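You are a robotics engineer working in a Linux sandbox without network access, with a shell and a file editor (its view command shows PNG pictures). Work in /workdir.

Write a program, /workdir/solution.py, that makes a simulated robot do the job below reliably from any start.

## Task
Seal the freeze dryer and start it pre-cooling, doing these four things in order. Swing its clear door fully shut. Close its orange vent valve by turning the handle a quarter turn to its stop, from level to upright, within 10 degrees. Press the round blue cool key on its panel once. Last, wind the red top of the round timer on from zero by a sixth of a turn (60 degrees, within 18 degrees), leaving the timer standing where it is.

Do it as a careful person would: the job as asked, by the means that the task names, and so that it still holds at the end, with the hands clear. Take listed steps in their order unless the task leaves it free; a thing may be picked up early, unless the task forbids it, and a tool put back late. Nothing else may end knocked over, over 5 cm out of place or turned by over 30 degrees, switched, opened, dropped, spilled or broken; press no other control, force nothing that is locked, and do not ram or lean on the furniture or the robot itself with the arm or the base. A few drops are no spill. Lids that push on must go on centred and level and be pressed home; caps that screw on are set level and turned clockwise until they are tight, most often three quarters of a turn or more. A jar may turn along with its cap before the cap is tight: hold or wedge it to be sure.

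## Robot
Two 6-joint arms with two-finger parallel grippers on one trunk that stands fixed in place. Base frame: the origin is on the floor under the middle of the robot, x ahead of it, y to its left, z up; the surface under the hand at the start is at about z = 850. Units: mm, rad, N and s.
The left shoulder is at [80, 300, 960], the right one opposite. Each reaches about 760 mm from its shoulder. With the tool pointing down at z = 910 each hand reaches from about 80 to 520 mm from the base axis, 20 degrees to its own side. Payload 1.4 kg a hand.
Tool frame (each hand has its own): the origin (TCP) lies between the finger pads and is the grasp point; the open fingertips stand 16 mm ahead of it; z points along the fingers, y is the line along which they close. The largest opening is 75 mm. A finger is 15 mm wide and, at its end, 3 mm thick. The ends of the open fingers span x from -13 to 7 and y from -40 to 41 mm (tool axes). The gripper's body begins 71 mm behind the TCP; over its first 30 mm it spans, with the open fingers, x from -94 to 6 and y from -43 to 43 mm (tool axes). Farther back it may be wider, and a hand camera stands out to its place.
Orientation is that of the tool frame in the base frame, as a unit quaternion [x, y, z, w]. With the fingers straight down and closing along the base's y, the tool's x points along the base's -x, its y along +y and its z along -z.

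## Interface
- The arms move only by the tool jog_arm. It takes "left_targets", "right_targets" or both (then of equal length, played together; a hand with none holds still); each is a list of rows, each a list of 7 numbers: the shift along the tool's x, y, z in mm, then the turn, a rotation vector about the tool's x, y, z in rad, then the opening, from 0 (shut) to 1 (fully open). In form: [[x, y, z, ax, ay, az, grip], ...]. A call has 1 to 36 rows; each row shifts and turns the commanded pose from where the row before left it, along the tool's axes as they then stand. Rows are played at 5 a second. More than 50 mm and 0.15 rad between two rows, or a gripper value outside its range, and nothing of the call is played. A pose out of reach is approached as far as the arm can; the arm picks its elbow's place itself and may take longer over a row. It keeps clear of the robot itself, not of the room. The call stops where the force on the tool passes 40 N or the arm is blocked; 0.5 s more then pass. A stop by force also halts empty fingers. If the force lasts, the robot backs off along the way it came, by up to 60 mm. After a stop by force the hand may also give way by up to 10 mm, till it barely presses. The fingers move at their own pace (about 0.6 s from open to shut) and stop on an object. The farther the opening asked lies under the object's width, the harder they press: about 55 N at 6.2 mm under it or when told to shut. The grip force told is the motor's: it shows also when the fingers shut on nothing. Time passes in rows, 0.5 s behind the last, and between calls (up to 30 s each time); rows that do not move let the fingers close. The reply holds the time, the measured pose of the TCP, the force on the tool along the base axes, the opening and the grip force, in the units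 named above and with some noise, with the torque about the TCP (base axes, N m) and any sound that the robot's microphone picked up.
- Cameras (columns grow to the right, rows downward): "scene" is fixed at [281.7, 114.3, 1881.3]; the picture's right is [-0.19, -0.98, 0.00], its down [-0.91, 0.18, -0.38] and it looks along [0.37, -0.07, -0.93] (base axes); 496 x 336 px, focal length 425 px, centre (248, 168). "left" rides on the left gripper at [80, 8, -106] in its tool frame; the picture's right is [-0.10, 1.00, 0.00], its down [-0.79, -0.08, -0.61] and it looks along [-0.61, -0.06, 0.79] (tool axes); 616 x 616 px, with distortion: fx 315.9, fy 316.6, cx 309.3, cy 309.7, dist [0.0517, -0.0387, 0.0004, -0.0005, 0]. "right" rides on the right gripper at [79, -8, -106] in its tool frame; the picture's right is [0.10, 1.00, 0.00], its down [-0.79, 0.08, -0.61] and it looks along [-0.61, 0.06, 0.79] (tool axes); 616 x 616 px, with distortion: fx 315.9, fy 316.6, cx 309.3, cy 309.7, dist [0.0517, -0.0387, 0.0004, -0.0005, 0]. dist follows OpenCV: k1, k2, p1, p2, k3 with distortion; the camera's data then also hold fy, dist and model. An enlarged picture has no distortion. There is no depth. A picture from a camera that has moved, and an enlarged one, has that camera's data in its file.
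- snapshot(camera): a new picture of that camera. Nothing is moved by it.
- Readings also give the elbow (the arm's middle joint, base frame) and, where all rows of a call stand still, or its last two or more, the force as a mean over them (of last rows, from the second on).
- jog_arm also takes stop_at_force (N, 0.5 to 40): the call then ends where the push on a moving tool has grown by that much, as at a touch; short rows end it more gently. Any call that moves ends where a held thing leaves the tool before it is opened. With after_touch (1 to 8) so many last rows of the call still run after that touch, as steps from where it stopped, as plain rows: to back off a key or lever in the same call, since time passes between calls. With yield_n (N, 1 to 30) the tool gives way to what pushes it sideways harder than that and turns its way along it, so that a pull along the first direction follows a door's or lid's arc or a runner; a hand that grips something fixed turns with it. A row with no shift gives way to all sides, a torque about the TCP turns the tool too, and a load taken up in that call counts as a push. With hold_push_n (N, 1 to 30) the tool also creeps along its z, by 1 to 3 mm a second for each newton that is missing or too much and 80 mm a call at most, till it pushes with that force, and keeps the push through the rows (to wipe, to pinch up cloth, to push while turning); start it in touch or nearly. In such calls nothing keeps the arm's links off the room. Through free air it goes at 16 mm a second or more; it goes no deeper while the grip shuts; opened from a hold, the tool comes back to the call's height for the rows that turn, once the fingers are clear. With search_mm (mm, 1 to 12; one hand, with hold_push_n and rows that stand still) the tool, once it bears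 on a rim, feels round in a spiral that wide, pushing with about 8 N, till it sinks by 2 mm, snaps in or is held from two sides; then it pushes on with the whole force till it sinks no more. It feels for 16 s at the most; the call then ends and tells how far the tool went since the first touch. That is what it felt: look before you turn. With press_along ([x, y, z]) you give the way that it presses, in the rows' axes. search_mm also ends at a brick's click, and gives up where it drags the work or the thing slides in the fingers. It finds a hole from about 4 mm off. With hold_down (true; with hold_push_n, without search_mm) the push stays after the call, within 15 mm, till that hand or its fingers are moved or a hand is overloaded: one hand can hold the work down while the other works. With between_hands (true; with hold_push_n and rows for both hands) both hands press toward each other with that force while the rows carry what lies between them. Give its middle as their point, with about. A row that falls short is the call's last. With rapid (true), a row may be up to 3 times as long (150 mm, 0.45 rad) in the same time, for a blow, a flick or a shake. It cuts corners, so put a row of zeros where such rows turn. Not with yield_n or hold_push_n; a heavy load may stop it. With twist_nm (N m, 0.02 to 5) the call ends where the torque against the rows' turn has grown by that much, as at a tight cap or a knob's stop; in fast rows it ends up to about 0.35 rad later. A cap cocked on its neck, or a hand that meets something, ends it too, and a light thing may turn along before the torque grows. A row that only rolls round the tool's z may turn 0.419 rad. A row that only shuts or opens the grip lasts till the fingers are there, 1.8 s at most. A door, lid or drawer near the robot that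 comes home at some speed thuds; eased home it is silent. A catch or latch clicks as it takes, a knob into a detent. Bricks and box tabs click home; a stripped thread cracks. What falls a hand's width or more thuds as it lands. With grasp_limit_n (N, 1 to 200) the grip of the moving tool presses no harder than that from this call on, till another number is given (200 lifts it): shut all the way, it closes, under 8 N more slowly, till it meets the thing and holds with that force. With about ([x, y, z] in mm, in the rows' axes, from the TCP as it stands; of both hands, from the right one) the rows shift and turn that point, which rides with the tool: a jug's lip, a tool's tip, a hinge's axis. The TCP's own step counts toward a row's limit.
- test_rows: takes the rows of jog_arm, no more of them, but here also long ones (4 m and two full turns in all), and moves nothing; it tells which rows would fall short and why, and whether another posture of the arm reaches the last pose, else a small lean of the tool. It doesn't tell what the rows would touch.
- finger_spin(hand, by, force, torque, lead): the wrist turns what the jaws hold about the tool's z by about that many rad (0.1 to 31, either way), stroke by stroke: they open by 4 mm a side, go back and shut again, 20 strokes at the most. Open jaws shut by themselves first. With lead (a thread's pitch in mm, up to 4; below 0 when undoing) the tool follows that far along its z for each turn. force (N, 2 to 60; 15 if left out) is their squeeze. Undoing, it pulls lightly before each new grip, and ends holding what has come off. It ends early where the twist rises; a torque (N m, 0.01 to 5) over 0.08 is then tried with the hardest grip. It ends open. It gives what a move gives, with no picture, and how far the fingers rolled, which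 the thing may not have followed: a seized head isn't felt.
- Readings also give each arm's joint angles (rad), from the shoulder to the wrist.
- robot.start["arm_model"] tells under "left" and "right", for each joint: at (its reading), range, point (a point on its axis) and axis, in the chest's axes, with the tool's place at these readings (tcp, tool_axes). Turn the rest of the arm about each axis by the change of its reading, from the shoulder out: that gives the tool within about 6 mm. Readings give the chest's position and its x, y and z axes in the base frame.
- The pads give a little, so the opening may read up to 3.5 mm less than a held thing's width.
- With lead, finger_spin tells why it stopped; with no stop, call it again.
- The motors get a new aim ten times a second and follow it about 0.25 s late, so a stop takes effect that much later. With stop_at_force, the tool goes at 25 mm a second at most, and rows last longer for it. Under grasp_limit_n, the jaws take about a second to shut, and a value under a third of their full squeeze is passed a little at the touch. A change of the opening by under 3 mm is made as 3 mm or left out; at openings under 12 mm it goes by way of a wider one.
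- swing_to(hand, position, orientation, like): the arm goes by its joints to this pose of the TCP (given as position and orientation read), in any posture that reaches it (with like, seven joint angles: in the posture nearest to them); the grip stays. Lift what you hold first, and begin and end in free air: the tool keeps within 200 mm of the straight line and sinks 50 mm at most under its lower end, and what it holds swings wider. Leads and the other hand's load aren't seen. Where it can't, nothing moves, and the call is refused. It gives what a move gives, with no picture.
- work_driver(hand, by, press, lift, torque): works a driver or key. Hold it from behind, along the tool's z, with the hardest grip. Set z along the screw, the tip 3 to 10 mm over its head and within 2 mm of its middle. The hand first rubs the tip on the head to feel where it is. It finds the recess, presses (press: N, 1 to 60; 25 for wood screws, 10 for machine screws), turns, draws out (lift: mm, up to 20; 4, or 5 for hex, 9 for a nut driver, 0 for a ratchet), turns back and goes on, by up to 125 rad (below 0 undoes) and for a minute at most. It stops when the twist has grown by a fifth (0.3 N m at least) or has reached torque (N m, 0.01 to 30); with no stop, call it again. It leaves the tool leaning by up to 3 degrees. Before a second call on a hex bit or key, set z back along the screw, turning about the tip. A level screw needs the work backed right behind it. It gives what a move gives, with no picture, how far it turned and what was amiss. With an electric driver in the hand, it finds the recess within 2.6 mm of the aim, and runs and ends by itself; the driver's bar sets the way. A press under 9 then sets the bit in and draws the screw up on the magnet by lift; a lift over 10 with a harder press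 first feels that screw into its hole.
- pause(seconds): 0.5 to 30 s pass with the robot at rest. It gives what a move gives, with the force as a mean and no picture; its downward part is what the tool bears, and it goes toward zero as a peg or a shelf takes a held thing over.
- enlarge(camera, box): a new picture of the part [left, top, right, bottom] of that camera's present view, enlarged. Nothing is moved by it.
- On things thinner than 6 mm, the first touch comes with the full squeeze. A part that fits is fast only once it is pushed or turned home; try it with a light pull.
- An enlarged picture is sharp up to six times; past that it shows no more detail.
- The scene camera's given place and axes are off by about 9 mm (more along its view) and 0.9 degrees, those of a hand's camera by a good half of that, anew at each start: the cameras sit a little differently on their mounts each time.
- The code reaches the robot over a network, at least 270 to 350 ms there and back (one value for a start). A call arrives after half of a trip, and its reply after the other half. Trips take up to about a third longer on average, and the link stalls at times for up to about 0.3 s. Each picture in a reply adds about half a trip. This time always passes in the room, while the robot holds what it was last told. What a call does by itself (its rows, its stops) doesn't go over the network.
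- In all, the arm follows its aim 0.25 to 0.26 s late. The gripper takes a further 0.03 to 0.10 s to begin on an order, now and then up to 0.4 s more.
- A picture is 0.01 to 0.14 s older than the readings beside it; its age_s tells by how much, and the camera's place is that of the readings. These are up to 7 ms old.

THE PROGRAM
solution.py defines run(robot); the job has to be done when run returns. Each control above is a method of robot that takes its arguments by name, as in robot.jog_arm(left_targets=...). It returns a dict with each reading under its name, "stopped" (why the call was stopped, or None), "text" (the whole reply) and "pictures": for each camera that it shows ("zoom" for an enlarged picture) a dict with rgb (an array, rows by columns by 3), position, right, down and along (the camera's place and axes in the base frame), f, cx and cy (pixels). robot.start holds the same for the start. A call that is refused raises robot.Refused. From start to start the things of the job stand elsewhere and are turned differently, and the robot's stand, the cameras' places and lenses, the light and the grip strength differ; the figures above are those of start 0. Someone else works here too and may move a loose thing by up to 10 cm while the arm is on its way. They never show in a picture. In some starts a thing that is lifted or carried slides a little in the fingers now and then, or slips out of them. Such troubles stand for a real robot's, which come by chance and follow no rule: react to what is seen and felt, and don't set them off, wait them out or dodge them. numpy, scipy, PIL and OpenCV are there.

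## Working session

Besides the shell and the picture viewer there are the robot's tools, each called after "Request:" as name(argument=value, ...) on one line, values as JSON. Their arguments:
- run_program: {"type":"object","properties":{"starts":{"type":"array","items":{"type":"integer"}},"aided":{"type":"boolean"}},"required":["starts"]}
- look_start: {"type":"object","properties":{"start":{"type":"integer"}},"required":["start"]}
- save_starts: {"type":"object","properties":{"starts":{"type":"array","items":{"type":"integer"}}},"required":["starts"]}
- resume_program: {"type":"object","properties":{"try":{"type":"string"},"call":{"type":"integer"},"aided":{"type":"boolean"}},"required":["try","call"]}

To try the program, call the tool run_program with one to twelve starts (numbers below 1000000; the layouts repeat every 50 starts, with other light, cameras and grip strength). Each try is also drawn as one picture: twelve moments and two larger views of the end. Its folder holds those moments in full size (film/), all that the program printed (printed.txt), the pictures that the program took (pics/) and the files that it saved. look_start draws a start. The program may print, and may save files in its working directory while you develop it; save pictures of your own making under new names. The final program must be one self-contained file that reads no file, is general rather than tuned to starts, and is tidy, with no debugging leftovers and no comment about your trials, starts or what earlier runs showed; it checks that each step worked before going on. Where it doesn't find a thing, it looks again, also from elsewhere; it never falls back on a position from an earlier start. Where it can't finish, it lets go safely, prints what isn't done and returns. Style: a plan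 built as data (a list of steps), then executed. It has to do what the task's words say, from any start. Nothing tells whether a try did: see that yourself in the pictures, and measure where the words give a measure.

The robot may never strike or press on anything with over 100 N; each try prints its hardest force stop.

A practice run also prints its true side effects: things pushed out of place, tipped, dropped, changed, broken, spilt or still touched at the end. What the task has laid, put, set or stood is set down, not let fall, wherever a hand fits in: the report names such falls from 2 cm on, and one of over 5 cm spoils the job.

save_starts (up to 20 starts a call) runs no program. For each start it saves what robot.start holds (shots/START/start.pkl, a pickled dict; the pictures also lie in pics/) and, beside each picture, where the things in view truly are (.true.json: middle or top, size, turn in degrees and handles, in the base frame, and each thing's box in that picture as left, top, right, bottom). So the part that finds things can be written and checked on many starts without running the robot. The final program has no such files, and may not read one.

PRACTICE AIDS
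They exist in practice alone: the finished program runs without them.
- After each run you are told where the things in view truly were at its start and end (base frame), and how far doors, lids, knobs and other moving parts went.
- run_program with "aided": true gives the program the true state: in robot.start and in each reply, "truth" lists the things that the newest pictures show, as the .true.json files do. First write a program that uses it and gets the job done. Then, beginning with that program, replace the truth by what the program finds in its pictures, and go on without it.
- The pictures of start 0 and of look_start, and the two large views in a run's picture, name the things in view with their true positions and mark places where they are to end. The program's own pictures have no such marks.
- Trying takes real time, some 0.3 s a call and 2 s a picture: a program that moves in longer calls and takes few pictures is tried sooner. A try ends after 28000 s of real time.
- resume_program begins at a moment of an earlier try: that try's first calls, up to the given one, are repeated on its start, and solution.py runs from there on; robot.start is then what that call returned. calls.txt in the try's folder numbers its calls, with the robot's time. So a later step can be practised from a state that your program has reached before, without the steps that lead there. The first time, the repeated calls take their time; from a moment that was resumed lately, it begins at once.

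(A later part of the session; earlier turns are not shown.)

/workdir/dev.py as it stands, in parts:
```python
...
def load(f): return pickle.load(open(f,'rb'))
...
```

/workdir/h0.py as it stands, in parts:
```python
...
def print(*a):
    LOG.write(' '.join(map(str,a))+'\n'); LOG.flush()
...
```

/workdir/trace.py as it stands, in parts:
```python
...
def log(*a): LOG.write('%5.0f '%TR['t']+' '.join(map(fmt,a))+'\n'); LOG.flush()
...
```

Request:
run_program(starts=[128,121,171,115,113,100])

```text
start 128: the program ran to its end; ended at 360 s after 109 calls; force stops 0; side effects: none; picture: runs/047_start128/film.png
truly, at the start (base frame, mm): freeze dryer door middle [700.0, 229.0, 1030.0], turned to 40.0 degrees (shut 0.0, open 115.0); vent valve middle [775.0, -50.0, 928.0], turned to 90.0 degrees (shut 0.0, open 90.0); cool key middle [796.0, 18.0, 1062.0], slid to -0.0 (shut 0.0, open 2.0); dial middle [486.0, 85.0, 898.0], turned to 0.0 degrees (shut 0.0, open 355.0); kitchen timer middle [486.0, 85.0, 867.0], turned -129.0 degrees; left cupboard door middle [429.0, 314.0, 460.0], turned to 0.0 degrees (shut 0.0, open 108.0)
truly, at the end (base frame, mm): freeze dryer door middle [786.0, 198.0, 1030.0], turned to 0.0 degrees (shut 0.0, open 115.0); vent valve middle [775.0, -50.0, 928.0], turned to -0.0 degrees (shut 0.0, open 90.0); cool key middle [796.0, 18.0, 1062.0], slid to -0.0 (shut 0.0, open 2.0); dial middle [486.0, 85.0, 898.0], turned to 62.2 degrees (shut 0.0, open 355.0); kitchen timer middle [486.0, 85.0, 867.0], turned -130.0 degrees
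truly, parts that move: freeze dryer door turns from 0 (shut) to 115 (open) degrees: 40 at the start, 0 to 40 on the way, 0 at the end; vent valve turns from 0 (shut) to 90 (open) degrees: 90 at the start, -0 to 90 on the way, -0 at the end; cool key slides from 0 (shut) to 2 (open) mm: -0 at the start, -0 to 1 on the way, -0 at the end; dial turns from 0 (shut) to 355 (open) degrees: 0 at the start, 0 to 64.2 on the way, 62.2 at the end; left cupboard door turns from 0 (shut) to 108 (open) degrees: 0 at the start, 0 to 0 on the way, 0 at the end; vacuum key slides from 0 (shut) to 2 (open) mm: -0 at the start, -0 to -0 on the way, -0 at the end; freeze dryer power switch turns from 11 (shut) to -11 (open) degrees: -11 at the start, -11 to -11 on the way, -11 at the end; first manifold knob turns from 0 (shut) to 180 (open) degrees: 0 at the start, 0 to 0 on the way, 0 at the end
All done; the timer is wound by 64 degrees.

start 121: the program ran to its end; ended at 465 s after 149 calls; force stops 0; side effects: none; picture: runs/047_start121/film.png
truly, at the start (base frame, mm): freeze dryer door middle [650.0, 229.0, 1030.0], turned to 40.0 degrees (shut 0.0, open 115.0); vent valve middle [724.0, -50.0, 928.0], turned to 90.0 degrees (shut 0.0, open 90.0); cool key middle [746.0, 18.0, 1062.0], slid to -0.0 (shut 0.0, open 2.0); dial middle [691.0, 6.0, 898.0], turned to 0.0 degrees (shut 0.0, open 355.0); kitchen timer middle [691.0, 6.0, 867.0], turned 153.0 degrees; freeze dryer power switch middle [743.0, 30.0, 920.0], turned to -11.0 degrees (shut 11.0, open -11.0)
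truly, at the end (base frame, mm): freeze dryer door middle [736.0, 198.0, 1030.0], turned to 0.0 degrees (shut 0.0, open 115.0); vent valve middle [724.0, -50.0, 928.0], turned to -0.0 degrees (shut 0.0, open 90.0); cool key middle [746.0, 18.0, 1062.0], slid to -0.0 (shut 0.0, open 2.0); dial middle [686.0, 2.0, 898.0], turned to 61.5 degrees (shut 0.0, open 355.0)
truly, parts that move: freeze dryer door turns from 0 (shut) to 115 (open) degrees: 40 at the start, 0 to 40 on the way, 0 at the end; vent valve turns from 0 (shut) to 90 (open) degrees: 90 at the start, -0 to 90 on the way, -0 at the end; cool key slides from 0 (shut) to 2 (open) mm: -0 at the start, -0 to 1.5 on the way, -0 at the end; dial turns from 0 (shut) to 355 (open) degrees: 0 at the start, 0 to 66.5 on the way, 61.5 at the end; freeze dryer power switch turns from 11 (shut) to -11 (open) degrees: -11 at the start, -11 to -11 on the way, -11 at the end; vacuum key slides from 0 (shut) to 2 (open) mm: -0 at the start, -0 to -0 on the way, -0 at the end; second manifold knob turns from 0 (shut) to 180 (open) degrees: 0 at the start, 0 to 0 on the way, 0 at the end; first manifold knob turns from 0 (shut) to 180 (open) degrees: 0 at the start, 0 to 0 on the way, 0 at the end
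All done; the timer is wound by 64 degrees.

start 171: the program ran to its end; ended at 474 s after 153 calls; force stops 0; side effects: none; picture: runs/047_start171/film.png
truly, at the start (base frame, mm): freeze dryer door middle [650.0, 229.0, 1030.0], turned to 40.0 degrees (shut 0.0, open 115.0); vent valve middle [724.0, -50.0, 928.0], turned to 90.0 degrees (shut 0.0, open 90.0); cool key middle [746.0, 18.0, 1062.0], slid to -0.0 (shut 0.0, open 2.0); dial middle [691.0, 6.0, 898.0], turned to 0.0 degrees (shut 0.0, open 355.0); kitchen timer middle [691.0, 6.0, 867.0], turned 153.0 degrees; freeze dryer power switch middle [743.0, 30.0, 920.0], turned to -11.0 degrees (shut 11.0, open -11.0)
truly, at the end (base frame, mm): freeze dryer door middle [736.0, 198.0, 1030.0], turned to 0.0 degrees (shut 0.0, open 115.0); vent valve middle [724.0, -50.0, 928.0], turned to -0.0 degrees (shut 0.0, open 90.0); cool key middle [746.0, 18.0, 1062.0], slid to -0.0 (shut 0.0, open 2.0); dial middle [685.0, -1.0, 898.0], turned to 61.0 degrees (shut 0.0, open 355.0)
truly, parts that move: freeze dryer door turns from 0 (shut) to 115 (open) degrees: 40 at the start, 0 to 40 on the way, 0 at the end; vent valve turns from 0 (shut) to 90 (open) degrees: 90 at the start, -0 to 90 on the way, -0 at the end; cool key slides from 0 (shut) to 2 (open) mm: -0 at the start, -0 to 1.5 on the way, -0 at the end; dial turns from 0 (shut) to 355 (open) degrees: 0 at the start, 0 to 63.7 on the way, 61 at the end; freeze dryer power switch turns from 11 (shut) to -11 (open) degrees: -11 at the start, -11 to -11 on the way, -11 at the end; vacuum key slides from 0 (shut) to 2 (open) mm: -0 at the start, -0 to -0 on the way, -0 at the end; spray bottle trigger turns from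 0 (shut) to 20 (open) degrees: -0 at the start, -0 to -0 on the way, -0 at the end
All done; the timer is wound by 64 degrees.

start 115: the program ran to its end; ended at 366 s after 129 calls; force stops 0; side effects: none; picture: runs/047_start115/film.png
truly, at the start (base frame, mm): freeze dryer door middle [650.0, 179.0, 1030.0], turned to 40.0 degrees (shut 0.0, open 115.0); vent valve middle [724.0, -100.0, 928.0], turned to 90.0 degrees (shut 0.0, open 90.0); cool key middle [746.0, -32.0, 1062.0], slid to -0.0 (shut 0.0, open 2.0); dial middle [700.0, -120.0, 898.0], turned to 0.0 degrees (shut 0.0, open 355.0); kitchen timer middle [700.0, -120.0, 867.0], turned 178.0 degrees; vacuum key middle [746.0, -94.0, 1062.0], slid to -0.0 (shut 0.0, open 2.0); freeze dryer power switch middle [743.0, -20.0, 920.0], turned to -11.0 degrees (shut 11.0, open -11.0)
truly, at the end (base frame, mm): freeze dryer door middle [736.0, 148.0, 1030.0], turned to 0.0 degrees (shut 0.0, open 115.0); vent valve middle [724.0, -100.0, 928.0], turned to -0.0 degrees (shut 0.0, open 90.0); cool key middle [746.0, -32.0, 1062.0], slid to -0.0 (shut 0.0, open 2.0); dial middle [690.0, -128.0, 898.0], turned to 61.7 degrees (shut 0.0, open 355.0); kitchen timer middle [690.0, -128.0, 867.0], turned 171.0 degrees; vacuum key middle [746.0, -94.0, 1062.0], slid to -0.0 (shut 0.0, open 2.0)
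truly, parts that move: freeze dryer door turns from 0 (shut) to 115 (open) degrees: 40 at the start, 0 to 40 on the way, 0 at the end; vent valve turns from 0 (shut) to 90 (open) degrees: 90 at the start, -0 to 90 on the way, -0 at the end; cool key slides from 0 (shut) to 2 (open) mm: -0 at the start, -0 to 1.5 on the way, -0 at the end; dial turns from 0 (shut) to 355 (open) degrees: 0 at the start, 0 to 64.1 on the way, 61.7 at the end; vacuum key slides from 0 (shut) to 2 (open) mm: -0 at the start, -0 to -0 on the way, -0 at the end; freeze dryer power switch turns from 11 (shut) to -11 (open) degrees: -11 at the start, -11 to -11 on the way, -11 at the end
All done; the timer is wound by 63 degrees.

start 113: the program ran to its end; ended at 356 s after 122 calls; force stops 0; side effects: none; picture: runs/047_start113/film.png
truly, at the start (base frame, mm): freeze dryer door middle [700.0, 179.0, 1030.0], turned to 40.0 degrees (shut 0.0, open 115.0); vent valve middle [775.0, -100.0, 928.0], turned to 90.0 degrees (shut 0.0, open 90.0); cool key middle [796.0, -32.0, 1062.0], slid to -0.0 (shut 0.0, open 2.0); dial middle [657.0, -149.0, 898.0], turned to 0.0 degrees (shut 0.0, open 355.0); kitchen timer middle [657.0, -149.0, 867.0], turned 32.0 degrees; left cupboard door middle [429.0, 264.0, 460.0], turned to 0.0 degrees (shut 0.0, open 108.0); right cupboard door middle [429.0, -164.0, 460.0], turned to 0.0 degrees (shut 0.0, open 108.0)
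truly, at the end (base frame, mm): freeze dryer door middle [786.0, 148.0, 1030.0], turned to 0.0 degrees (shut 0.0, open 115.0); vent valve middle [775.0, -100.0, 928.0], turned to -0.0 degrees (shut 0.0, open 90.0); cool key middle [796.0, -32.0, 1062.0], slid to -0.0 (shut 0.0, open 2.0); dial middle [660.0, -146.0, 898.0], turned to 56.4 degrees (shut 0.0, open 355.0); kitchen timer middle [660.0, -146.0, 867.0], turned 26.0 degrees
truly, parts that move: freeze dryer door turns from 0 (shut) to 115 (open) degrees: 40 at the start, 0 to 40 on the way, 0 at the end; vent valve turns from 0 (shut) to 90 (open) degrees: 90 at the start, -0 to 90 on the way, -0 at the end; cool key slides from 0 (shut) to 2 (open) mm: -0 at the start, -0 to 1.5 on the way, -0 at the end; dial turns from 0 (shut) to 355 (open) degrees: 0 at the start, 0 to 58.7 on the way, 56.4 at the end; left cupboard door turns from 0 (shut) to 108 (open) degrees: 0 at the start, 0 to 0 on the way, 0 at the end; right cupboard door turns from 0 (shut) to 108 (open) degrees: 0 at the start, 0 to 0 on the way, 0 at the end; vacuum key slides from 0 (shut) to 2 (open) mm: -0 at the start, -0 to -0 on the way, -0 at the end; freeze dryer power switch turns from 11 (shut) to -11 (open) degrees: -11 at the start, -11 to -11 on the way, -11 at the end
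All done; the timer is wound by 61 degrees.

start 100: the program ran to its end; ended at 258 s after 82 calls; force stops 0; side effects: none; picture: runs/047_start100/film.png
truly, at the start (base frame, mm): freeze dryer door middle [700.0, 179.0, 1030.0], turned to 40.0 degrees (shut 0.0, open 115.0); vent valve middle [775.0, -100.0, 928.0], turned to 90.0 degrees (shut 0.0, open 90.0); cool key middle [796.0, -32.0, 1062.0], slid to -0.0 (shut 0.0, open 2.0); dial middle [657.0, 19.0, 898.0], turned to 0.0 degrees (shut 0.0, open 355.0); kitchen timer middle [657.0, 19.0, 867.0], turned -146.0 degrees; left cupboard door middle [429.0, 264.0, 460.0], turned to 0.0 degrees (shut 0.0, open 108.0); right cupboard door middle [429.0, -164.0, 460.0], turned to 0.0 degrees (shut 0.0, open 108.0)
truly, at the end (base frame, mm): freeze dryer door middle [786.0, 148.0, 1030.0], turned to 0.0 degrees (shut 0.0, open 115.0); vent valve middle [775.0, -100.0, 928.0], turned to -0.0 degrees (shut 0.0, open 90.0); cool key middle [796.0, -32.0, 1062.0], slid to -0.0 (shut 0.0, open 2.0); dial middle [657.0, 19.0, 898.0], turned to 0.0 degrees (shut 0.0, open 355.0)
truly, parts that move: freeze dryer door turns from 0 (shut) to 115 (open) degrees: 40 at the start, 0 to 40 on the way, 0 at the end; vent valve turns from 0 (shut) to 90 (open) degrees: 90 at the start, -0 to 90 on the way, -0 at the end; cool key slides from 0 (shut) to 2 (open) mm: -0 at the start, -0 to -0 on the way, -0 at the end; dial turns from 0 (shut) to 355 (open) degrees: 0 at the start, 0 to 0 on the way, 0 at the end; left cupboard door turns from 0 (shut) to 108 (open) degrees: 0 at the start, 0 to 0 on the way, 0 at the end; right cupboard door turns from 0 (shut) to 108 (open) degrees: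 0 at the start, 0 to 0 on the way, 0 at the end; vacuum key slides from 0 (shut) to 2 (open) mm: -0 at the start, -0 to -0 on the way, -0 at the end; freeze dryer power switch turns from 11 (shut) to -11 (open) degrees: -11 at the start, -11 to -11 on the way, -11 at the end
press the cool key: the cool key is out of reach
press the cool key: the cool key is out of reach
press the cool key: the cool key is out of reach
Not done: press the cool key, wind the timer
```

```bash
cd /workdir; cat > ks.py <<'E'
import sys,glob,pickle,numpy as np,re
for d in sorted(glob.glob(f'runs/{sys.argv[1]}_*')):
    L=open(d+'/log.txt').read().split('\n'); C=pickle.load(open(d+'/calls.pkl','rb')); out=[]
    for i,l in enumerate(L):
        if re.search(r'^ *\d+ (!! )?poke',l):
            t0=[float(x.split()[0]) for x in L[:i] if ' settle ' in x][-1]; k=[x for x in L[:i] if 'key_touch' in x][-1].split()[2:4]
            cs=[c for c in C if c['t']>t0+0.6]; cs=cs[:[c['kind'] for c in cs].index('follow')]
            out.append(' '.join(k)[1:]+' '+','.join('%.0f'%c['F'][0]+('c' if 'click' in c['text'] else '') for c in cs)+(' STOP' if '!!' in l else ''))
    print(d[9:],'pokes',len(out),out,[l.split()[2] for l in L if 'display_width' in l])
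E
python3 ks.py 047; python3 ks.py 046; grep -B8 -A1 ' poke ' runs/047_start128/log.txt | cut -c1-150
```

```text
start100 pokes 0 [] ['0.49', '0.50', '0.50']
start113 pokes 1 ['right 75.0 -14c,14'] ['0.92']
start115 pokes 1 ['right 0 -21c,7'] ['0.81']
start121 pokes 1 ['left 0 -18c,8'] ['0.80']
start128 pokes 1 ['left 75.0 -11c,12'] ['0.81']
start171 pokes 1 ['left 0 -19c,8'] ['0.83']
start121 pokes 1 ['left 0 -22c,8'] ['0.79']
start128 pokes 0 [] []
start30 pokes 1 ['right 0 -14c,10'] ['0.80']
start31 pokes 1 ['right 0 -13c,11'] ['0.84']
start32 pokes 1 ['right 0 -22c,7'] ['0.84']
start33 pokes 1 ['left 0 -21c,6'] ['None', '0.79']
start34 pokes 1 ['right 0 -22c,10'] ['0.86']
start35 pokes 1 ['right 75.0 -23c,13'] ['0.88']
start36 pokes 1 ['right 0 -24c,7'] ['0.80']
start37 pokes 1 ['right 0 -8c,9'] ['0.81']
start38 pokes 1 ['right 0 -23c,6'] ['0.85']
start39 pokes 1 ['right 0 -22c,6'] ['0.80']
  234 travel r [-421.  -339.3   23.9] F [ 0.8  0.  -0.4] gap 75.0 bend 2.25  err [-1.9  0.3  3.9 -0.6 -2.1  0.3]
  246 travel l [-110.5   16.7   30.1] F [-4.8  3.3  0.8] gap 75.0 bend 1.46  err [-0.7 -0.1  0.2 -0.5 -0.1  0.2]
  246 look v12 l 144 0.76 moved [ 5.   2.2  2.3 -0.1  1.3  1.6] D [ 802.8   16.8 1060.6] [-0.  -0.1  0.1  4.8  1.4  4.9]
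  255 settle l [-71.3  16.2  30.7] F [-7.   2.6  0.4] gap 75.0 bend 1.22  err [-1.5 -0.6  0.7  1.5 -1.6  0.8]
  255 look v13 l 109 0.84 moved [ 0.2 -3.7  0.4 -1.5  2.  -0.8] D [ 803.9   19.5 1059.4] [ 0.  -0.1 -0.   5.   1.8  5. ]
  262 settle l [-50.8  15.9  30. ] F [-7.7  1.9  0.5] gap 75.0 bend 1.05  err [-1.  -0.9  0.1  0.5 -0.7 -0.4]
  262 look v14 l NONE
  268 settle l [-47.4  16.4  30.5] F [-8.5  2.2  1.1] gap 75.0 bend 1.02  err [-0.6 -0.4  0.5 -0.7  0.2 -0.8]
  271 poke l [-69.5  15.8  28.6] F [12.1 -4.5 -1.7] gap 75.0 bend 1.21  [-34.8  16.8  29.9]
  277 back_off l [-119.7   48.9    6.4] F [ 4.9 -2.7 -1.9] gap 75.0 bend 1.64 
```

```bash
cd /workdir && ls && wc -l src/*.py && cat mk.sh && cat src/h_job.py
```

```text
an1.py
an2.py
an3.py
an4.py
an5.py
an6.py
ba.pkl
ba.py
ba2.pkl
ba2.py
ba3.pkl
ba3.py
ba4.py
ba5.py
ba6.py
cam0.py
dev.py
e1.py
e2.py
e3.py
e4.py
e5.py
e6.py
e7.py
e8.py
e9.py
fit0.py
h0.py
h1.py
keytest.py
keytest_factorial.py
ks.py
kt.py
kt2.py
lib0.py
mk.sh
mont.py
pics
probe.py
probe2.py
q1.py
q10.py
q11.py
q12.py
q13.py
q14.py
q15.py
q16.py
q17.py
q18.py
q19.py
q2.py
q20.py
q21.py
q22.py
q23.py
q24.py
q25.py
q26.py
q27.py
q28.py
q29.py
q3.py
q30.py
q31.py
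q32.py
q33.py
q34.py
q35.py
q36.py
q37.py
q38.py
q39.py
q4.py
q40.py
q41.py
q42.py
q43.py
q44.py
q45.py
q46.py
q5.py
q6.py
q7.py
q8.py
q9.py
r1.py
r10.py
r11.py
r12.py
r13.py
r2.py
r3.py
r4.py
r5.py
r6.py
r7.py
r8.py
r9.py
rj.py
runs
shots
sight.pkl
solution.py
src
start0
sub.py
tab.py
trace.py
tv.pkl
v
zz.py
  213 src/a_geometry.py
   72 src/b_camera.py
   72 src/c_hand_shape.py
  186 src/d_dryer.py
   99 src/d_timer.py
   51 src/e_room.py
  327 src/f_arm.py
  156 src/g_planning.py
  377 src/h_job.py
 1553 total
#!/bin/bash
cd /workdir; if [ "$1" = final ]; then cat src/[a-y]_*.py > solution.py; else cat src/[a-y]_*.py trace.py > solution.py; fi


# ---------------------------------------------------------------- the job

class Job:
    """The steps, their checks and what is known so far."""

    def __init__(self, robot):
        self.robot, self.room = robot, Room()
        self.arms = self.left, self.right = [Arm(robot, side, self.room) for side in ("left", "right")]
        self.left.partner, self.right.partner = self.right, self.left
        self.overhead_timer = None      # the timer's place as the scene camera last saw it, in the base frame
        self.timer_home = None          # where it stood before it was slid
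        self.door = self.valve = None
        self.door_latched = self.timer_measured = self.reached_out = False
        self.failed_holds = []
        self.pokes = self.slides = 0
        self.wound_until = 0.0          # the time at which the timer will be back at zero

    @property
    def time(self):
        return max(arm.reply["time"] for arm in self.arms)

    @property
    def wound(self):
        return max(self.wound_until - self.time, 0) * RUN_DOWN

    @wound.setter
    def wound(self, angle):
        self.wound_until = self.time + angle / RUN_DOWN

    # looking

    @staticmethod
    def lookout(arm, inward, height):
        """A pose close to the body, heading inward by an angle, with the camera facing ahead."""
        side = 1 if arm.side == "left" else -1
        return frame(attitude(-side * inward, 22), arm.shoulder * (1, 1, 0) + (350, -side * 70, height))

    def find_dryer(self, arm):
        if not arm.sightings and arm.pose[2, 3] < TABLE + 100:
            arm.glide(shifted(arm.pose, 70 * Z))
        for inward, height in ((32, 20), (15, 50), (50, 50), (0, 0), (32, 90)):
            arm.follow(arm.joints_for(self.lookout(arm, inward, height))[None])
            view = arm.look()
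            if view:
                return view
        raise Unfinished("the dryer is nowhere to be seen")

    def parking(self, arm):
        return shifted(self.lookout(arm, 10, 20), (-30, 90 if arm.side == "left" else -90, 0))

    def park(self, arm):
        arm.set_gap(FULL_GAP)
        arm.travel(self.parking(arm))

    def read_panel(self, measure):
        """A measure of the dryer's face, taken by the right hand from one place after another until it succeeds."""
        self.right.set_gap(FULL_GAP)
        for position, yaw, pitch in (((-170, -110, -20), 15, 25), ((-200, -110, 25), 22, 20), ((-150, -140, -10), 30, 15)):
            self.right.travel(frame(attitude(yaw, pitch), position))
            view = self.right.look()
            result = view and measure(view)
            if result is not None:
                return result
        raise Unfinished("the dryer's panel cannot be read")

    def glance_at_timer(self):
        """Keep track of the timer with the scene camera; True if it has been moved."""
        picture = Picture(self.robot.snapshot(camera="scene")["pictures"]["scene"])
        seen = spot_timer(View(picture, picture.read, np.zeros_like(picture.light)), TABLE_HEIGHT)
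        if seen is None:
            return False
        pixel = picture.project(seen + CAP_SHOULDER * Z, picture.read)
        seen = picture.on_plane([pixel], picture.read, 2, TABLE_HEIGHT + CAP_SHOULDER)[0]
        if self.overhead_timer is None:
            self.overhead_timer = seen
        if self.room.timer is None:
            self.room.timer = place(inverse(self.right.dryer), seen) * (1, 1, 0) + TABLE * Z
        shift = (seen - self.overhead_timer) @ self.right.dryer[:3, :3]
        if np.linalg.norm(shift) < 12:
            return False
        self.overhead_timer, self.room.timer, self.timer_measured = seen, self.room.timer + shift, False
        return True

    def see_timer(self, arm):
        """The view from where the arm stands, if it shows the timer, whose place is then noted."""
        view = arm.snapshot()
        timer = spot_timer(view, TABLE)
        if timer is None and self.room.timer is not None:
            timer = fit_timer(view, self.room.timer)
        self.timer_measured = timer is not None
        if timer is None:
            return None
        if self.room.timer is not None and np.linalg.norm(timer - self.room.timer) > 8:
            self.overhead_timer = None
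        self.room.timer = timer
        return view

    def find_timer(self, arms):
        """Measure the timer's place with a hand's camera, searching the table if it is not where it was thought."""
        self.glance_at_timer()
        if self.timer_measured:
            return
        places = [] if self.room.timer is None else [self.room.timer]
        places += [np.array([x, y, TABLE]) for x, y in product((-120, -300), (-60, -260, 140))]
        for where in places:
            arm = min(arms, key=lambda arm: np.linalg.norm(where - arm.shoulder))
            pose = timer_lookout(arm, where)
            if pose is not None:
                self.use(arm)
                arm.travel(pose)
                if self.see_timer(arm):
                    return
        raise Unfinished("the timer is nowhere to be seen")

    def use(self, arm):
        """Open this hand and bring the other one out of its way."""
        if arm.partner.miss(self.parking(arm.partner)) > 150:
            self.park(arm.partner)
        arm.set_gap(FULL_GAP)

    # the steps

    def survey(self):
        views = [self.find_dryer(arm) for arm in self.arms]
        self.door = max(door_angle(views, least=10), 42)
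        self.room.door_angles = [self.door - 15, self.door, self.door + 8]
        self.glance_at_timer()

    def surveyed(self):
        return self.door is not None

    def shut_door(self):
        arm, begin = self.left, self.door + 14
        self.use(arm)
        arm.travel(backed(door_touch(begin), 40))
        arm.set_gap(0)
        self.room.door_angles = list(np.linspace(0, self.door, 5))
        try:
            self.door_latched = arm.follow(arm.joints_for(door_touch(np.linspace(begin, 8, 12))), 0.45, touching=True)
            for angle in np.arange(6.0, -4, -2):
                if self.door_latched and angle < 2 or arm.force[0] < -30:
                    break
                self.door_latched |= arm.glide(door_touch(angle), 0.3, touching=True)
        finally:
            arm.back_off(80)

    def door_is_shut(self):
        views = []
        for arm, position, yaw in ((self.left, (-220, 110, 10), -25), (self.right, (-260, -140, 0), 35)):
            self.use(arm)
            arm.travel(frame(attitude(yaw, 22), position))
            views += filter(None, [arm.look()])
        if views:
            self.door = door_angle(views)
        self.room.door_angles = [self.door]
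        return self.door <= 3

    def turn_valve(self):
        arm = self.right
        self.use(arm)
        if self.valve is None:
            self.valve = self.read_panel(valve_angle)
        self.glance_at_timer()
        if self.room.timer is None or np.linalg.norm(self.room.timer - VALVE) < 380:
            self.find_timer([arm])
        stroke = valve_stroke(arm, self.valve, self.failed_holds)
        if not self.reached_out and (stroke is None or stroke.hold.bite < VALVE_BITE):
            self.reach_out(arm)
            stroke = valve_stroke(arm, self.valve, self.failed_holds)
        if stroke is None:
            raise Unfinished("the valve is out of reach")
        clearance, hold, end = stroke
        if clearance < TIGHT and self.make_room([arm], self.valve):
            return
        pose = hold.pose(self.valve)
        arm.set_gap(hold.gap)
        arm.travel(backed(pose, VALVE_STANDOFF))
        arm.look()
        if self.glance_at_timer():
            raise Unfinished("the timer was moved")
        try:
            arm.settle(backed(pose, 22), 2.5)
            if arm.settle(pose, 2.5) > 8:
                raise Unfinished("the fingers did not get round the valve")
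            arm.set_gap(0, VALVE_SQUEEZE)
            if not hold.width - 4 < arm.gap < hold.width + 16:
                raise Unfinished("the fingers missed the valve")
            arm.follow(arm.joints_for(hold.pose(np.linspace(self.valve, end, 12)), FULL_STRETCH), 0.5, touching=True)
        except Unfinished:
            self.failed_holds.append(hold)
            raise
        finally:
            self.valve = None
            arm.set_gap(hold.gap)
            arm.back_off(VALVE_STANDOFF)

    def reach_out(self, arm):
        """Look at the dryer with the arm stretched out, which shows best how far it truly reaches."""
        self.reached_out = True
        pose = valve_lookout(arm)
        if pose is not None:
            arm.travel(pose)
            arm.look()

    def valve_is_closed(self):
        self.valve = self.read_panel(valve_angle)
        return self.valve >= 90 - VALVE_TOLERANCE

    def press_key(self):
        """One firm press: the key switches over anew each time that it is touched."""
        if self.pokes and self.is_cooling():
            return
        arm, gap, pose = key_touch(self.arms)
        self.use(arm)
        arm.set_gap(gap)
        arm.travel(shifted(pose, -STANDOFF * X))
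        try:
            seen = False
            for distance in (35, 15, 12):
                seen = arm.look() or seen
                if distance < 35 and not seen:
                    raise Unfinished("the key does not show")
                miss = arm.settle(shifted(pose, -distance * X), distance / 5)
            if miss > 6:
                raise Unfinished("the finger did not get to the key")
            self.pokes += 1
            arm.poke(shifted(pose, (self.pokes - 1) * X), KEY)
        finally:
            arm.back_off(STANDOFF - 12)

    def is_cooling(self):
        self.use(self.right)
        return self.read_panel(display_width) > 0.6

    def reach_for_timer(self, winding):
        """Bring a hand in front of the timer, set for a stroke."""
        if winding is None or winding.clearance < -TIGHT:
            self.timer_measured = False
            raise Unfinished("the timer is out of reach")
        self.use(winding.arm)
        winding.arm.travel(backed(timer_hold(self.room.timer, winding.heading, winding.pitch), STANDOFF))

    def make_room(self, arms, valve=None):
        """Slide the timer a little out of a tight place; False if there is no better one."""
        if self.room.timer is None:
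            return False
        if self.timer_home is None or np.linalg.norm(self.room.timer - self.timer_home) > NUDGE + 10:
            self.timer_home = self.room.timer
        goal = roomiest_place(arms, self.timer_home, valve)
        if np.linalg.norm(goal - self.room.timer) < LEAST_SLIDE or self.slides >= MOST_SLIDES:
            return False
        winding = winding_stroke(self.arms, self.room.timer, 0)
        self.reach_for_timer(winding)
        try:
            self.grasp_timer(winding)
            self.slide_timer(winding.arm, goal)
        finally:
            winding.arm.set_gap(FULL_GAP)
            winding.arm.back_off(STANDOFF)
        return True

    def slide_timer(self, arm, goal):
        self.slides += 1
        offset = timer_slide(arm, goal, self.valve)
        arm.settle(shifted(arm.pose, offset), 3)
        self.room.timer, self.overhead_timer, self.timer_measured = self.room.timer + offset, None, False

    def wind_timer(self):
        self.find_timer(self.arms)
        wound_by_then = max(self.wound - REACH_TIME * RUN_DOWN, 0)
        winding = winding_stroke(self.arms, self.room.timer, WIND_AIM + FOOT_SLIP - wound_by_then)
        if (winding is None or winding.clearance < 2 * TIGHT) and self.make_room(self.arms):
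            return
        self.reach_for_timer(winding)
        arm = winding.arm
        try:
            view = self.grasp_timer(winding)
            scale, mark = scale_marks(view, self.room.timer), index_mark(view, self.room.timer)
            turned = self.turn_top(winding)
            self.wound += turned - FOOT_SLIP
            away = 0 if self.timer_home is None else np.linalg.norm(self.room.timer - self.timer_home)
            if self.timer_is_wound() and LEAST_SLIDE < away < NUDGE + 10:
                self.slide_timer(arm, self.timer_home)
        finally:
            arm.set_gap(FULL_GAP)
            arm.back_off(40)
        view = self.see_timer(arm)
        if view:
            seen = top_turn(scale, scale_marks(view, self.room.timer), turned)
            mark_now = index_mark(view, self.room.timer)
            self.wound += 0 if seen is None else seen - turned
            self.wound += 0 if mark is None or mark_now is None else FOOT_SLIP - wrapped(mark - mark_now)
        arm.back_off(STANDOFF - 40)

    def turn_top(self, winding):
        """Press the held timer down and turn its top; returns how far the hand got."""
        _, arm, pitch, heading, sweep = winding
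        timer, held = self.room.timer, arm.pose
        drift = held[:3, 3] - timer_hold(timer, heading, pitch)[:3, 3]
        shares = np.pad(eased(abs(sweep) / 3.5), 4, "edge")
        q = arm.checked(arm.joints_for(shifted(timer_hold(timer, heading - sweep * shares, pitch), drift), FULL_STRETCH))
        press = min(WIND_PRESS, MOST_LEAD / np.linalg.norm(arm.compliance(q) @ Z, axis=1).max())
        presses = press * np.interp(np.arange(len(q)), (0, 4, len(q) - 5, len(q) - 1), (0.15, 1, 1, 0.15))
        try:
            arm.bear(q, -np.outer(presses, Z))
        except Unfinished as trouble:
            print(f"turning the timer's top: {trouble}")
        return np.degrees(angle_about(Z, arm.pose[:3, 1], held[:3, 1]))

    def grasp_timer(self, winding):
        """Close in on the timer by sight and take it by its top; returns the last view before the fingers reach it."""
        _, arm, pitch, heading, _ = winding
        for distance, allowance in ((STANDOFF, 40), (40, 12)):
            expected = self.room.timer
            arm.glide(backed(timer_hold(expected, heading, pitch), distance), 0.5)
            view = self.see_timer(arm)
            if view is None or np.linalg.norm(self.room.timer - expected) > allowance:
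                raise Unfinished("the timer was moved")
        if arm.settle(timer_hold(self.room.timer, heading, pitch), 1.5) > 5:
            raise Unfinished("the fingers did not get round the timer")
        arm.set_gap(0, TIMER_SQUEEZE)
        if abs(arm.gap - 2 * TIMER_RADIUS) > 4:
            raise Unfinished("the fingers missed the timer")
        return view

    def timer_is_wound(self):
        return abs(self.wound - WIND_AIM) <= WIND_TOLERANCE

    def stand_clear(self):
        for arm in self.arms:
            try:
                if arm.sightings:
                    self.park(arm)
            except (Unfinished, self.robot.Refused) as trouble:
                print(f"The {arm.side} arm stays where it is: {trouble}")


Step = namedtuple("Step", "name act check tries")

PLAN = [
    Step("find the dryer", Job.survey, Job.surveyed, 2),
    Step("shut the door", Job.shut_door, Job.door_is_shut, 3),
    Step("close the vent valve", Job.turn_valve, Job.valve_is_closed, 8),
    Step("press the cool key", Job.press_key, Job.is_cooling, 3),
    Step("wind the timer", Job.wind_timer, Job.timer_is_wound, 10),
]


def attempt(job, name, action):
    """The result of an action, or None if it had to be given up."""
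    try:
        return action(job)
    except (Unfinished, job.robot.Refused) as trouble:
        print(f"{name}: {trouble}")
        return None


def carry_out(job, step):
    """Work at a step until its check holds; False if it never does."""
    for _ in range(step.tries):
        attempt(job, step.name, step.act)
        if attempt(job, step.name, step.check):
            return True
    return False


def run(robot):
    job = Job(robot)
    for index, step in enumerate(PLAN):
        if not carry_out(job, step):
            print("Not done:", ", ".join(step.name for step in PLAN[index:]))
            break
    else:
        print(f"All done; the timer is wound by {job.wound:.0f} degrees.")
    job.stand_clear()
```

```bash
cd /workdir && cat src/a_geometry.py src/b_camera.py src/c_hand_shape.py
```

```text
"""Seal the freeze dryer, start it pre-cooling and wind the timer.

Each arm is first calibrated against the dryer's panel with its own camera. All
planning is then done in true places, and turned into motor poses at the end.
Lengths are in mm; angles are in degrees unless a name says otherwise.
"""
from collections import namedtuple
from itertools import product

import cv2
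import numpy as np
from scipy.ndimage import map_coordinates
from scipy.optimize import least_squares
from scipy.spatial.transform import Rotation

X, Y, Z = np.eye(3)

STANDOFF = 75.0         # from where a hand closes in on a thing
VALVE_STANDOFF = 45.0
TIGHT = 3.0             # less clearance than this means a touch
VALVE_BITE = 8          # how far the fingertips reach over its bar
VALVE_SQUEEZE = 14      # N
VALVE_OVERTURN = 6      # how far the hand turns on past upright, to take up the play
VALVE_TOLERANCE = 5
KEY_STROKE = 1.5        # how far a fingertip goes on from touching the key
KEY_FORCE = 20.0        # N with which it ends up pressing
NUDGE = 22.0            # how far the timer is slid if it stands in the valve's way, or too tight to be wound
LEAST_SLIDE = 9.0
MOST_SLIDES = 3
TIMER_SQUEEZE = 28      # N
WIND_PRESS = 10.0       # N downward, which keeps the timer's foot from turning along
WIND_AIM = 62.0         # a sixth of a turn, and a little for what runs down meanwhile
WIND_TOLERANCE = 7
FOOT_SLIP = 3.0         # by how much the timer's foot turns along in a stroke, where that cannot be seen
REACH_TIME = 50.0       # s that a winding stroke takes, with the reach for it
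RUN_DOWN = 0.1          # degrees a second: the timer makes one turn an hour


class Unfinished(Exception):
    """A step cannot be carried out."""


# ---------------------------------------------------------------- geometry

def unit(v):
    return v / np.linalg.norm(v, axis=-1, keepdims=True)


def spin(axis, rad):
    """Rotation matrix about a unit axis, or a stack of them for an array of angles."""
    k = np.array([[0, -axis[2], axis[1]], [axis[2], 0, -axis[0]], [-axis[1], axis[0], 0]])
    rad = np.asarray(rad, float)[..., None, None]
    return np.eye(3) + np.sin(rad) * k + (1 - np.cos(rad)) * (k @ k)


def turn(axis, degrees):
    return spin(axis, np.radians(degrees))


def exp_rot(vector):
    return Rotation.from_rotvec(vector).as_matrix()


def log_rot(matrix):
    return Rotation.from_matrix(matrix).as_rotvec()


def frame(rotation=np.eye(3), position=(0, 0, 0)):
    """Homogeneous pose, or a stack of them."""
    shape = np.broadcast_shapes(np.shape(rotation)[:-2], np.shape(position)[:-1])
    pose = np.zeros(shape + (4, 4))
    pose[..., :3, :3], pose[..., :3, 3], pose[..., 3, 3] = rotation, position, 1
    return pose


def inverse(pose):
    return np.linalg.inv(pose)


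def transposed(matrix):
    return np.swapaxes(matrix, -1, -2)


def place(pose, points):
    """Points of a frame, in the frame that the pose is given in."""
    return np.asarray(points, float) @ pose[:3, :3].T + pose[:3, 3]


def shifted(pose, offset):
    return frame(position=offset) @ pose


def backed(pose, distance):
    """The pose drawn back along its own z."""
    return pose @ frame(position=-np.asarray(distance, float)[..., None] * Z)


def attitude(yaw, pitch, roll=0):
    """Tool axes: heading to the left, dip under level, and roll from camera-below."""
    return turn(Z, yaw) @ turn(Y, np.add(pitch, 90)) @ turn(Z, roll)


def angle_about(axis, a, b):
    """Angle in rad about an axis that takes direction a to direction b."""
    return np.arctan2(np.cross(a, b) @ axis, (a * b).sum(-1) - (a @ axis) * (b @ axis))


def wrapped(degrees, period=360):
    return (degrees + period / 2) % period - period / 2


def ring(radius, height, angles=range(0, 360, 5)):
    """Points on a level circle about the z axis."""
    return turn(Z, angles) @ (radius, 0, height)


def box_corners(low, high):
    return np.array(list(product(*zip(low, high))), float)


def box_distance(points, low, high):
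    excess = np.maximum(np.subtract(low, points), np.subtract(points, high))
    return np.linalg.norm(np.maximum(excess, 0), axis=-1) + np.minimum(excess.max(-1), 0)


def between(a, b, step_mm, step_rad):
    """Poses along the straight way from a to b, without a."""
    shift, rotation = b[:3, 3] - a[:3, 3], log_rot(a[:3, :3].T @ b[:3, :3])
    count = int(max(1, np.ceil(np.linalg.norm(shift) / step_mm), np.ceil(np.linalg.norm(rotation) / step_rad)))
    share = np.arange(1, count + 1)[:, None] / count
    return frame(a[:3, :3] @ exp_rot(share * rotation), a[:3, 3] + share * shift)


def eased(rows):
    """Shares of a way after each row, for a way of so many rows at full speed that starts and ends softly."""
    ramp = int(np.clip(2 + rows / 2, 2, 8))
    ticks = np.arange(int(np.ceil(rows)) + ramp) + 0.5
    speed = np.sin(np.pi / 2 * np.minimum(np.minimum(ticks, ticks[::-1]) / ramp, 1)) ** 2
    return np.cumsum(speed) / speed.sum()


class Kinematics:
    """One arm: a swivel, three parallel pitch joints, a wrist yaw and a roll."""

    JOINTS = [0, 1, 3, 4, 5, 6]

    def __init__(self, start, side):
        model = start["arm_model"][side]
        chest = frame(np.transpose(start["chest axes"]), start["chest position"])
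        self.at = np.array(model["at"])[self.JOINTS]
        self.low, self.high = np.array(model["range"])[self.JOINTS].T
        self.points = place(chest, model["point"])[self.JOINTS]
        self.axes = unit(np.array(model["axis"])[self.JOINTS]) @ chest[:3, :3].T
        self.tool = chest @ frame(exp_rot(log_rot(np.transpose(model["tool_axes"]))), model["tcp"])
        along = (self.points[4] - self.points[5]) @ self.axes[5]
        self.wrist = self.points[5] + along * self.axes[5]

    def links(self, q):
        """The motion of each link from the model's own posture."""
        motion, links = np.eye(4), []
        for j, (point, axis) in enumerate(zip(self.points, self.axes)):
            rotation = spin(axis, q[..., j] - self.at[j])
            motion = motion @ frame(rotation, point - rotation @ point)
            links.append(motion)
        return links

    def forward(self, q):
        return self.links(q)[-1] @ self.tool

    def jacobian(self, q, point=(0, 0, 0)):
        """How a point of the tool moves, in m / rad, and how the tool turns: a column for each joint."""
        links = np.stack(self.links(q), -3)
        axes, pivots = ((links[..., :3, :3] @ vectors[..., None])[..., 0] for vectors in (self.axes, self.points))
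        tool = links[..., -1:, :, :] @ self.tool
        arms = (tool[..., :3, :3] @ np.asarray(point, float)[..., None, :, None])[..., 0] + tool[..., :3, 3]
        return transposed(np.concatenate([np.cross(axes, arms - pivots - links[..., :3, 3]) / 1000, axes], -1))

    def true_joints(self, q, offsets):
        """The joints' true angles at these readings.

        Each joint is off by its own amount. The shift that this would give the tool in the starting posture is
        taken out again, but to first order only: near full stretch the tool falls short by the rest.
        """
        shift = np.r_[(self.tool - self.forward(self.at + offsets))[:3, 3] / 1000, 0, 0, 0]
        jacobian = self.jacobian(q + offsets)
        return q + offsets + transposed(jacobian) @ inverse(jacobian @ transposed(jacobian) + 1e-4 * np.eye(6)) @ shift

    def solve(self, pose):
        """Joint angles, elbow up, for a pose or a stack of poses; NaN out of reach."""
        base, shoulder, elbow, pitch = self.points[:4]
        up, normal, _, _, yaw_axis, roll_axis = self.axes
        motion = pose @ inverse(self.tool)
        wrist = motion[..., :3, :3] @ self.wrist + motion[..., :3, 3]
        swivel = angle_about(up, self.wrist - base, wrist - base)
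        undo = spin(up, -swivel)
        rest = undo @ motion[..., :3, :3]
        wrist = base + np.einsum("...ij,...j->...i", undo, wrist - base)
        pointing = rest @ roll_axis
        sense = np.sign(normal @ np.cross(yaw_axis, roll_axis))
        yaw = sense * (np.arcsin(np.clip(pointing @ normal, -1, 1)) - np.arcsin(roll_axis @ normal))
        dip = angle_about(normal, spin(yaw_axis, yaw) @ roll_axis, pointing)
        unrolled = spin(normal, dip) @ spin(yaw_axis, yaw)
        roll = angle_about(roll_axis, yaw_axis, transposed(unrolled) @ rest @ yaw_axis)
        span = wrist - spin(normal, dip) @ (self.wrist - pitch) - shoulder
        upper, fore = elbow - shoulder, pitch - elbow
        with np.errstate(invalid="ignore"):
            bend = np.arccos(((span ** 2).sum(-1) - upper @ upper - fore @ fore)
                             / (2 * np.linalg.norm(upper) * np.linalg.norm(fore)))
        bend = bend - angle_about(normal, upper, fore)
        lift = angle_about(normal, upper + spin(normal, bend) @ fore, span)
        q = self.at + np.stack([swivel, lift, bend, dip - lift - bend, yaw, roll], -1)
        middle = (self.low + self.high) / 2
        return middle + wrapped(q - middle, 2 * np.pi)


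# ---------------------------------------------------------------- pictures

class Picture:
    """A picture with its lens and the camera's pose as read."""

    def __init__(self, data):
        self.rgb = np.ascontiguousarray(data["rgb"])
        self.focal = np.array([data["f"], data.get("fy", data["f"])])
        self.centre = np.array([data["cx"], data["cy"]])
        self.dist = np.array(data.get("dist", np.zeros(5)), float)
        axes = np.transpose([data["right"], data["down"], data["along"]])
        self.read = frame(exp_rot(log_rot(axes)), data["position"])
        self.smooth = cv2.GaussianBlur(self.rgb.astype(np.float32), (0, 0), 0.7)
        self.light = np.log(self.smooth.mean(2) + 40)

    def project(self, points, pose):
        """Pixels of points, the camera standing at pose; far off for points out of view."""
        local = (np.asarray(points, float) - pose[:3, 3]) @ pose[:3, :3]
        x, y = np.moveaxis(local[..., :2] / np.maximum(local[..., 2:], 1e-3), -1, 0)
        k1, k2, p1, p2, k3 = self.dist
        r = np.minimum(x * x + y * y, 2.2)
        gain = 1 + r * (k1 + r * (k2 + r * k3))
        bent = [x * gain + 2 * p1 * x * y + p2 * (r + 2 * x * x), y * gain + p1 * (r + 2 * y * y) + 2 * p2 * x * y]
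        return np.stack(bent, -1) * self.focal + self.centre

    def rays(self, pixels, pose):
        matrix = np.array([[self.focal[0], 0, self.centre[0]], [0, self.focal[1], self.centre[1]], [0, 0, 1]])
        flat = cv2.undistortPoints(np.asarray(pixels, float).reshape(-1, 1, 2), matrix, self.dist).reshape(-1, 2)
        return unit(np.c_[flat, np.ones(len(flat))] @ pose[:3, :3].T)

    def on_plane(self, pixels, pose, axis, level):
        """Where the rays through pixels meet the plane on which one coordinate equals level."""
        rays = self.rays(pixels, pose)
        return pose[:3, 3] + rays * ((level - pose[axis, 3]) / rays[:, axis])[:, None]

    def colour(self, name):
        """How strongly each pixel shows a colour; about 0 for grey and 0.5 or more for the colour."""
        r, g, b = np.moveaxis(self.smooth, -1, 0)
        if name == "blue":
            return (b - r) / (b + 90)
        if name == "orange":
            return np.minimum(r - g, 4 * (g - b)) / (r + 30)
        return np.minimum(r - g, r - g - 2.5 * (g - b)) / (r + 30)


View = namedtuple("View", "picture camera hidden")


def sample(image, pixels):
    """An image's values at fractional pixels; NaN outside it."""
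    return map_coordinates(image, [pixels[..., 1], pixels[..., 0]], order=1, cval=np.nan)


def blobs(mask, least):
    """Pixel lists of a mask's connected parts, largest first."""
    count, labels, stats, _ = cv2.connectedComponentsWithStats(mask.astype(np.uint8))
    order = sorted(range(1, count), key=lambda i: -stats[i, cv2.CC_STAT_AREA])
    return [np.argwhere(labels == i)[:, ::-1] for i in order[:6] if stats[i, cv2.CC_STAT_AREA] >= least]


def seek_edges(image, pixels, normals, reach, least):
    """Along each normal, the steepest rise of the image within reach, and whether there is one."""
    steps = np.arange(-reach - 1, reach + 1.01, 0.5)
    values = sample(image, pixels[:, None] + normals[:, None] * steps[:, None])
    rise, steps = np.nan_to_num(values[:, 2:] - values[:, :-2]), steps[1:-1]
    best = np.clip(np.argmax(rise * (1 - 0.3 * (steps / reach) ** 2), 1), 1, len(steps) - 2)
    before, top, after = (rise[np.arange(len(best)), best + k] for k in (-1, 0, 1))
    offset = steps[best] + 0.5 * np.clip(0.5 * (before - after) / np.minimum(before - 2 * top + after, -1e-6), -1, 1)
    found = (top > least) & (top >= before) & (top >= after) & np.isfinite(values).all(1)
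    return pixels + normals * offset[:, None], found


# ---------------------------------------------------------------- the hand's shape (tool frame)

FULL_GAP = 75.0
TIP_AHEAD = 16.0
TIP_CORNERS = np.array([[5.3, -38.7, 14.5], [5.3, 39.7, 14.5]])     # of the open fingers, as the camera sees them
FINGER_SECTIONS = np.array([[16, -7, 3], [-10, -31, 9], [-32, -51, 18], [-48, -82, 24], [-64, -95, 24]])
FINGER_EDGE = 6.5       # sections above: z, least x, thickness; this is the greatest x of all of them


def finger_section(z, gap):
    """The corners of both fingers' sections at one z."""
    back, thick = (np.interp(-z, -FINGER_SECTIONS[:, 0], FINGER_SECTIONS[:, k]) for k in (1, 2))
    corners = box_corners((back, gap / 2), (FINGER_EDGE, gap / 2 + thick))
    return [np.c_[corners * (1, side), np.full(4, z)] for side in (-1, 1)]


def hand_mask(picture, mount, gap):
    """Pixels that the hand covers in its own camera's picture."""
    parts = [box_corners((-95, -48, -85), (7, 48, -65)), box_corners((-70, -30, -130), (-12, 30, -85))]
    for near, far in zip(FINGER_SECTIONS[:, 0], FINGER_SECTIONS[1:, 0]):
        parts += [np.vstack(pair) for pair in zip(finger_section(near, gap), finger_section(far, gap))]
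    mask = np.zeros(picture.light.shape, np.uint8)
    for part in parts:
        pixels = np.clip(picture.project(part, mount), -9000, 9000).astype(np.int32)
        cv2.fillConvexPoly(mask, cv2.convexHull(pixels), 1)
    return cv2.dilate(mask, np.ones((11, 11), np.uint8)).astype(np.float32)


def find_fingertip(picture, mount, side):
    """Pixel of an open finger's foremost corner, or None."""
    corner = TIP_CORNERS[(side + 1) // 2]
    pixel = picture.project(corner, mount)
    outline = picture.project(corner + [[-12, -1.5 * side, 0], [0, -1.5 * side, 0], [0, 1.5 * side, 0],
                                        [0, 7 * side, -22]], mount) - pixel
    inside = outline[[0, 3]].mean(0)
    points, normals = [], []
    for a, b in zip(outline, outline[1:]):
        normal = unit((b - a)[::-1] * (1, -1))
        points += list(np.linspace(a, b, 8))
        normals += [normal * np.sign(normal @ (a - inside))] * 8
    tries = pixel + np.array(list(product(range(-40, 41), repeat=2)))[:, None] + points
    rise = np.nan_to_num(sample(picture.light, tries + 1.5 * np.array(normals))
                         - sample(picture.light, tries - 1.5 * np.array(normals)))
    score = (np.sign(rise) * np.sqrt(np.abs(rise))).mean(1)
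    if score.max() < 0.25:
        return None
    pixel = tries[np.argmax(score), 0] - points[0]
    grid = pixel + np.stack(np.meshgrid(np.arange(-8, 8, 0.25), np.arange(-10, 8, 0.25)), -1)
    patch = sample(picture.light, grid)
    dark = blobs(patch < (np.percentile(patch[-16:], 15) + np.median(patch[:24])) / 2, 100)
    if not dark:
        return None
    top = dark[0][dark[0][:, 1] <= dark[0][:, 1].min() + 6]
    return grid[0, 0] + 0.25 * np.array([top[:, 0].mean(), top[:, 1].min()])


def true_mount(picture, mount):
    """The camera's pose on the tool, corrected by where it sees the open fingertips; or None."""
    pixels = [find_fingertip(picture, mount, side) for side in (-1, 1)]
    if any(pixel is None for pixel in pixels):
        return None

    def moved(x):
        return mount @ frame(exp_rot(x[3:]), x[:3])

    def misfit(x):
        return np.r_[(picture.project(TIP_CORNERS, moved(x)) - pixels).ravel() / 0.5, x[:3] / (3, 3, 6), x[3:] / 0.01]

    fit = least_squares(misfit, np.zeros(6), x_scale=(1, 1, 1, 0.01, 0.01, 0.01))
    return moved(fit.x) if fit.cost < 18 else None
```

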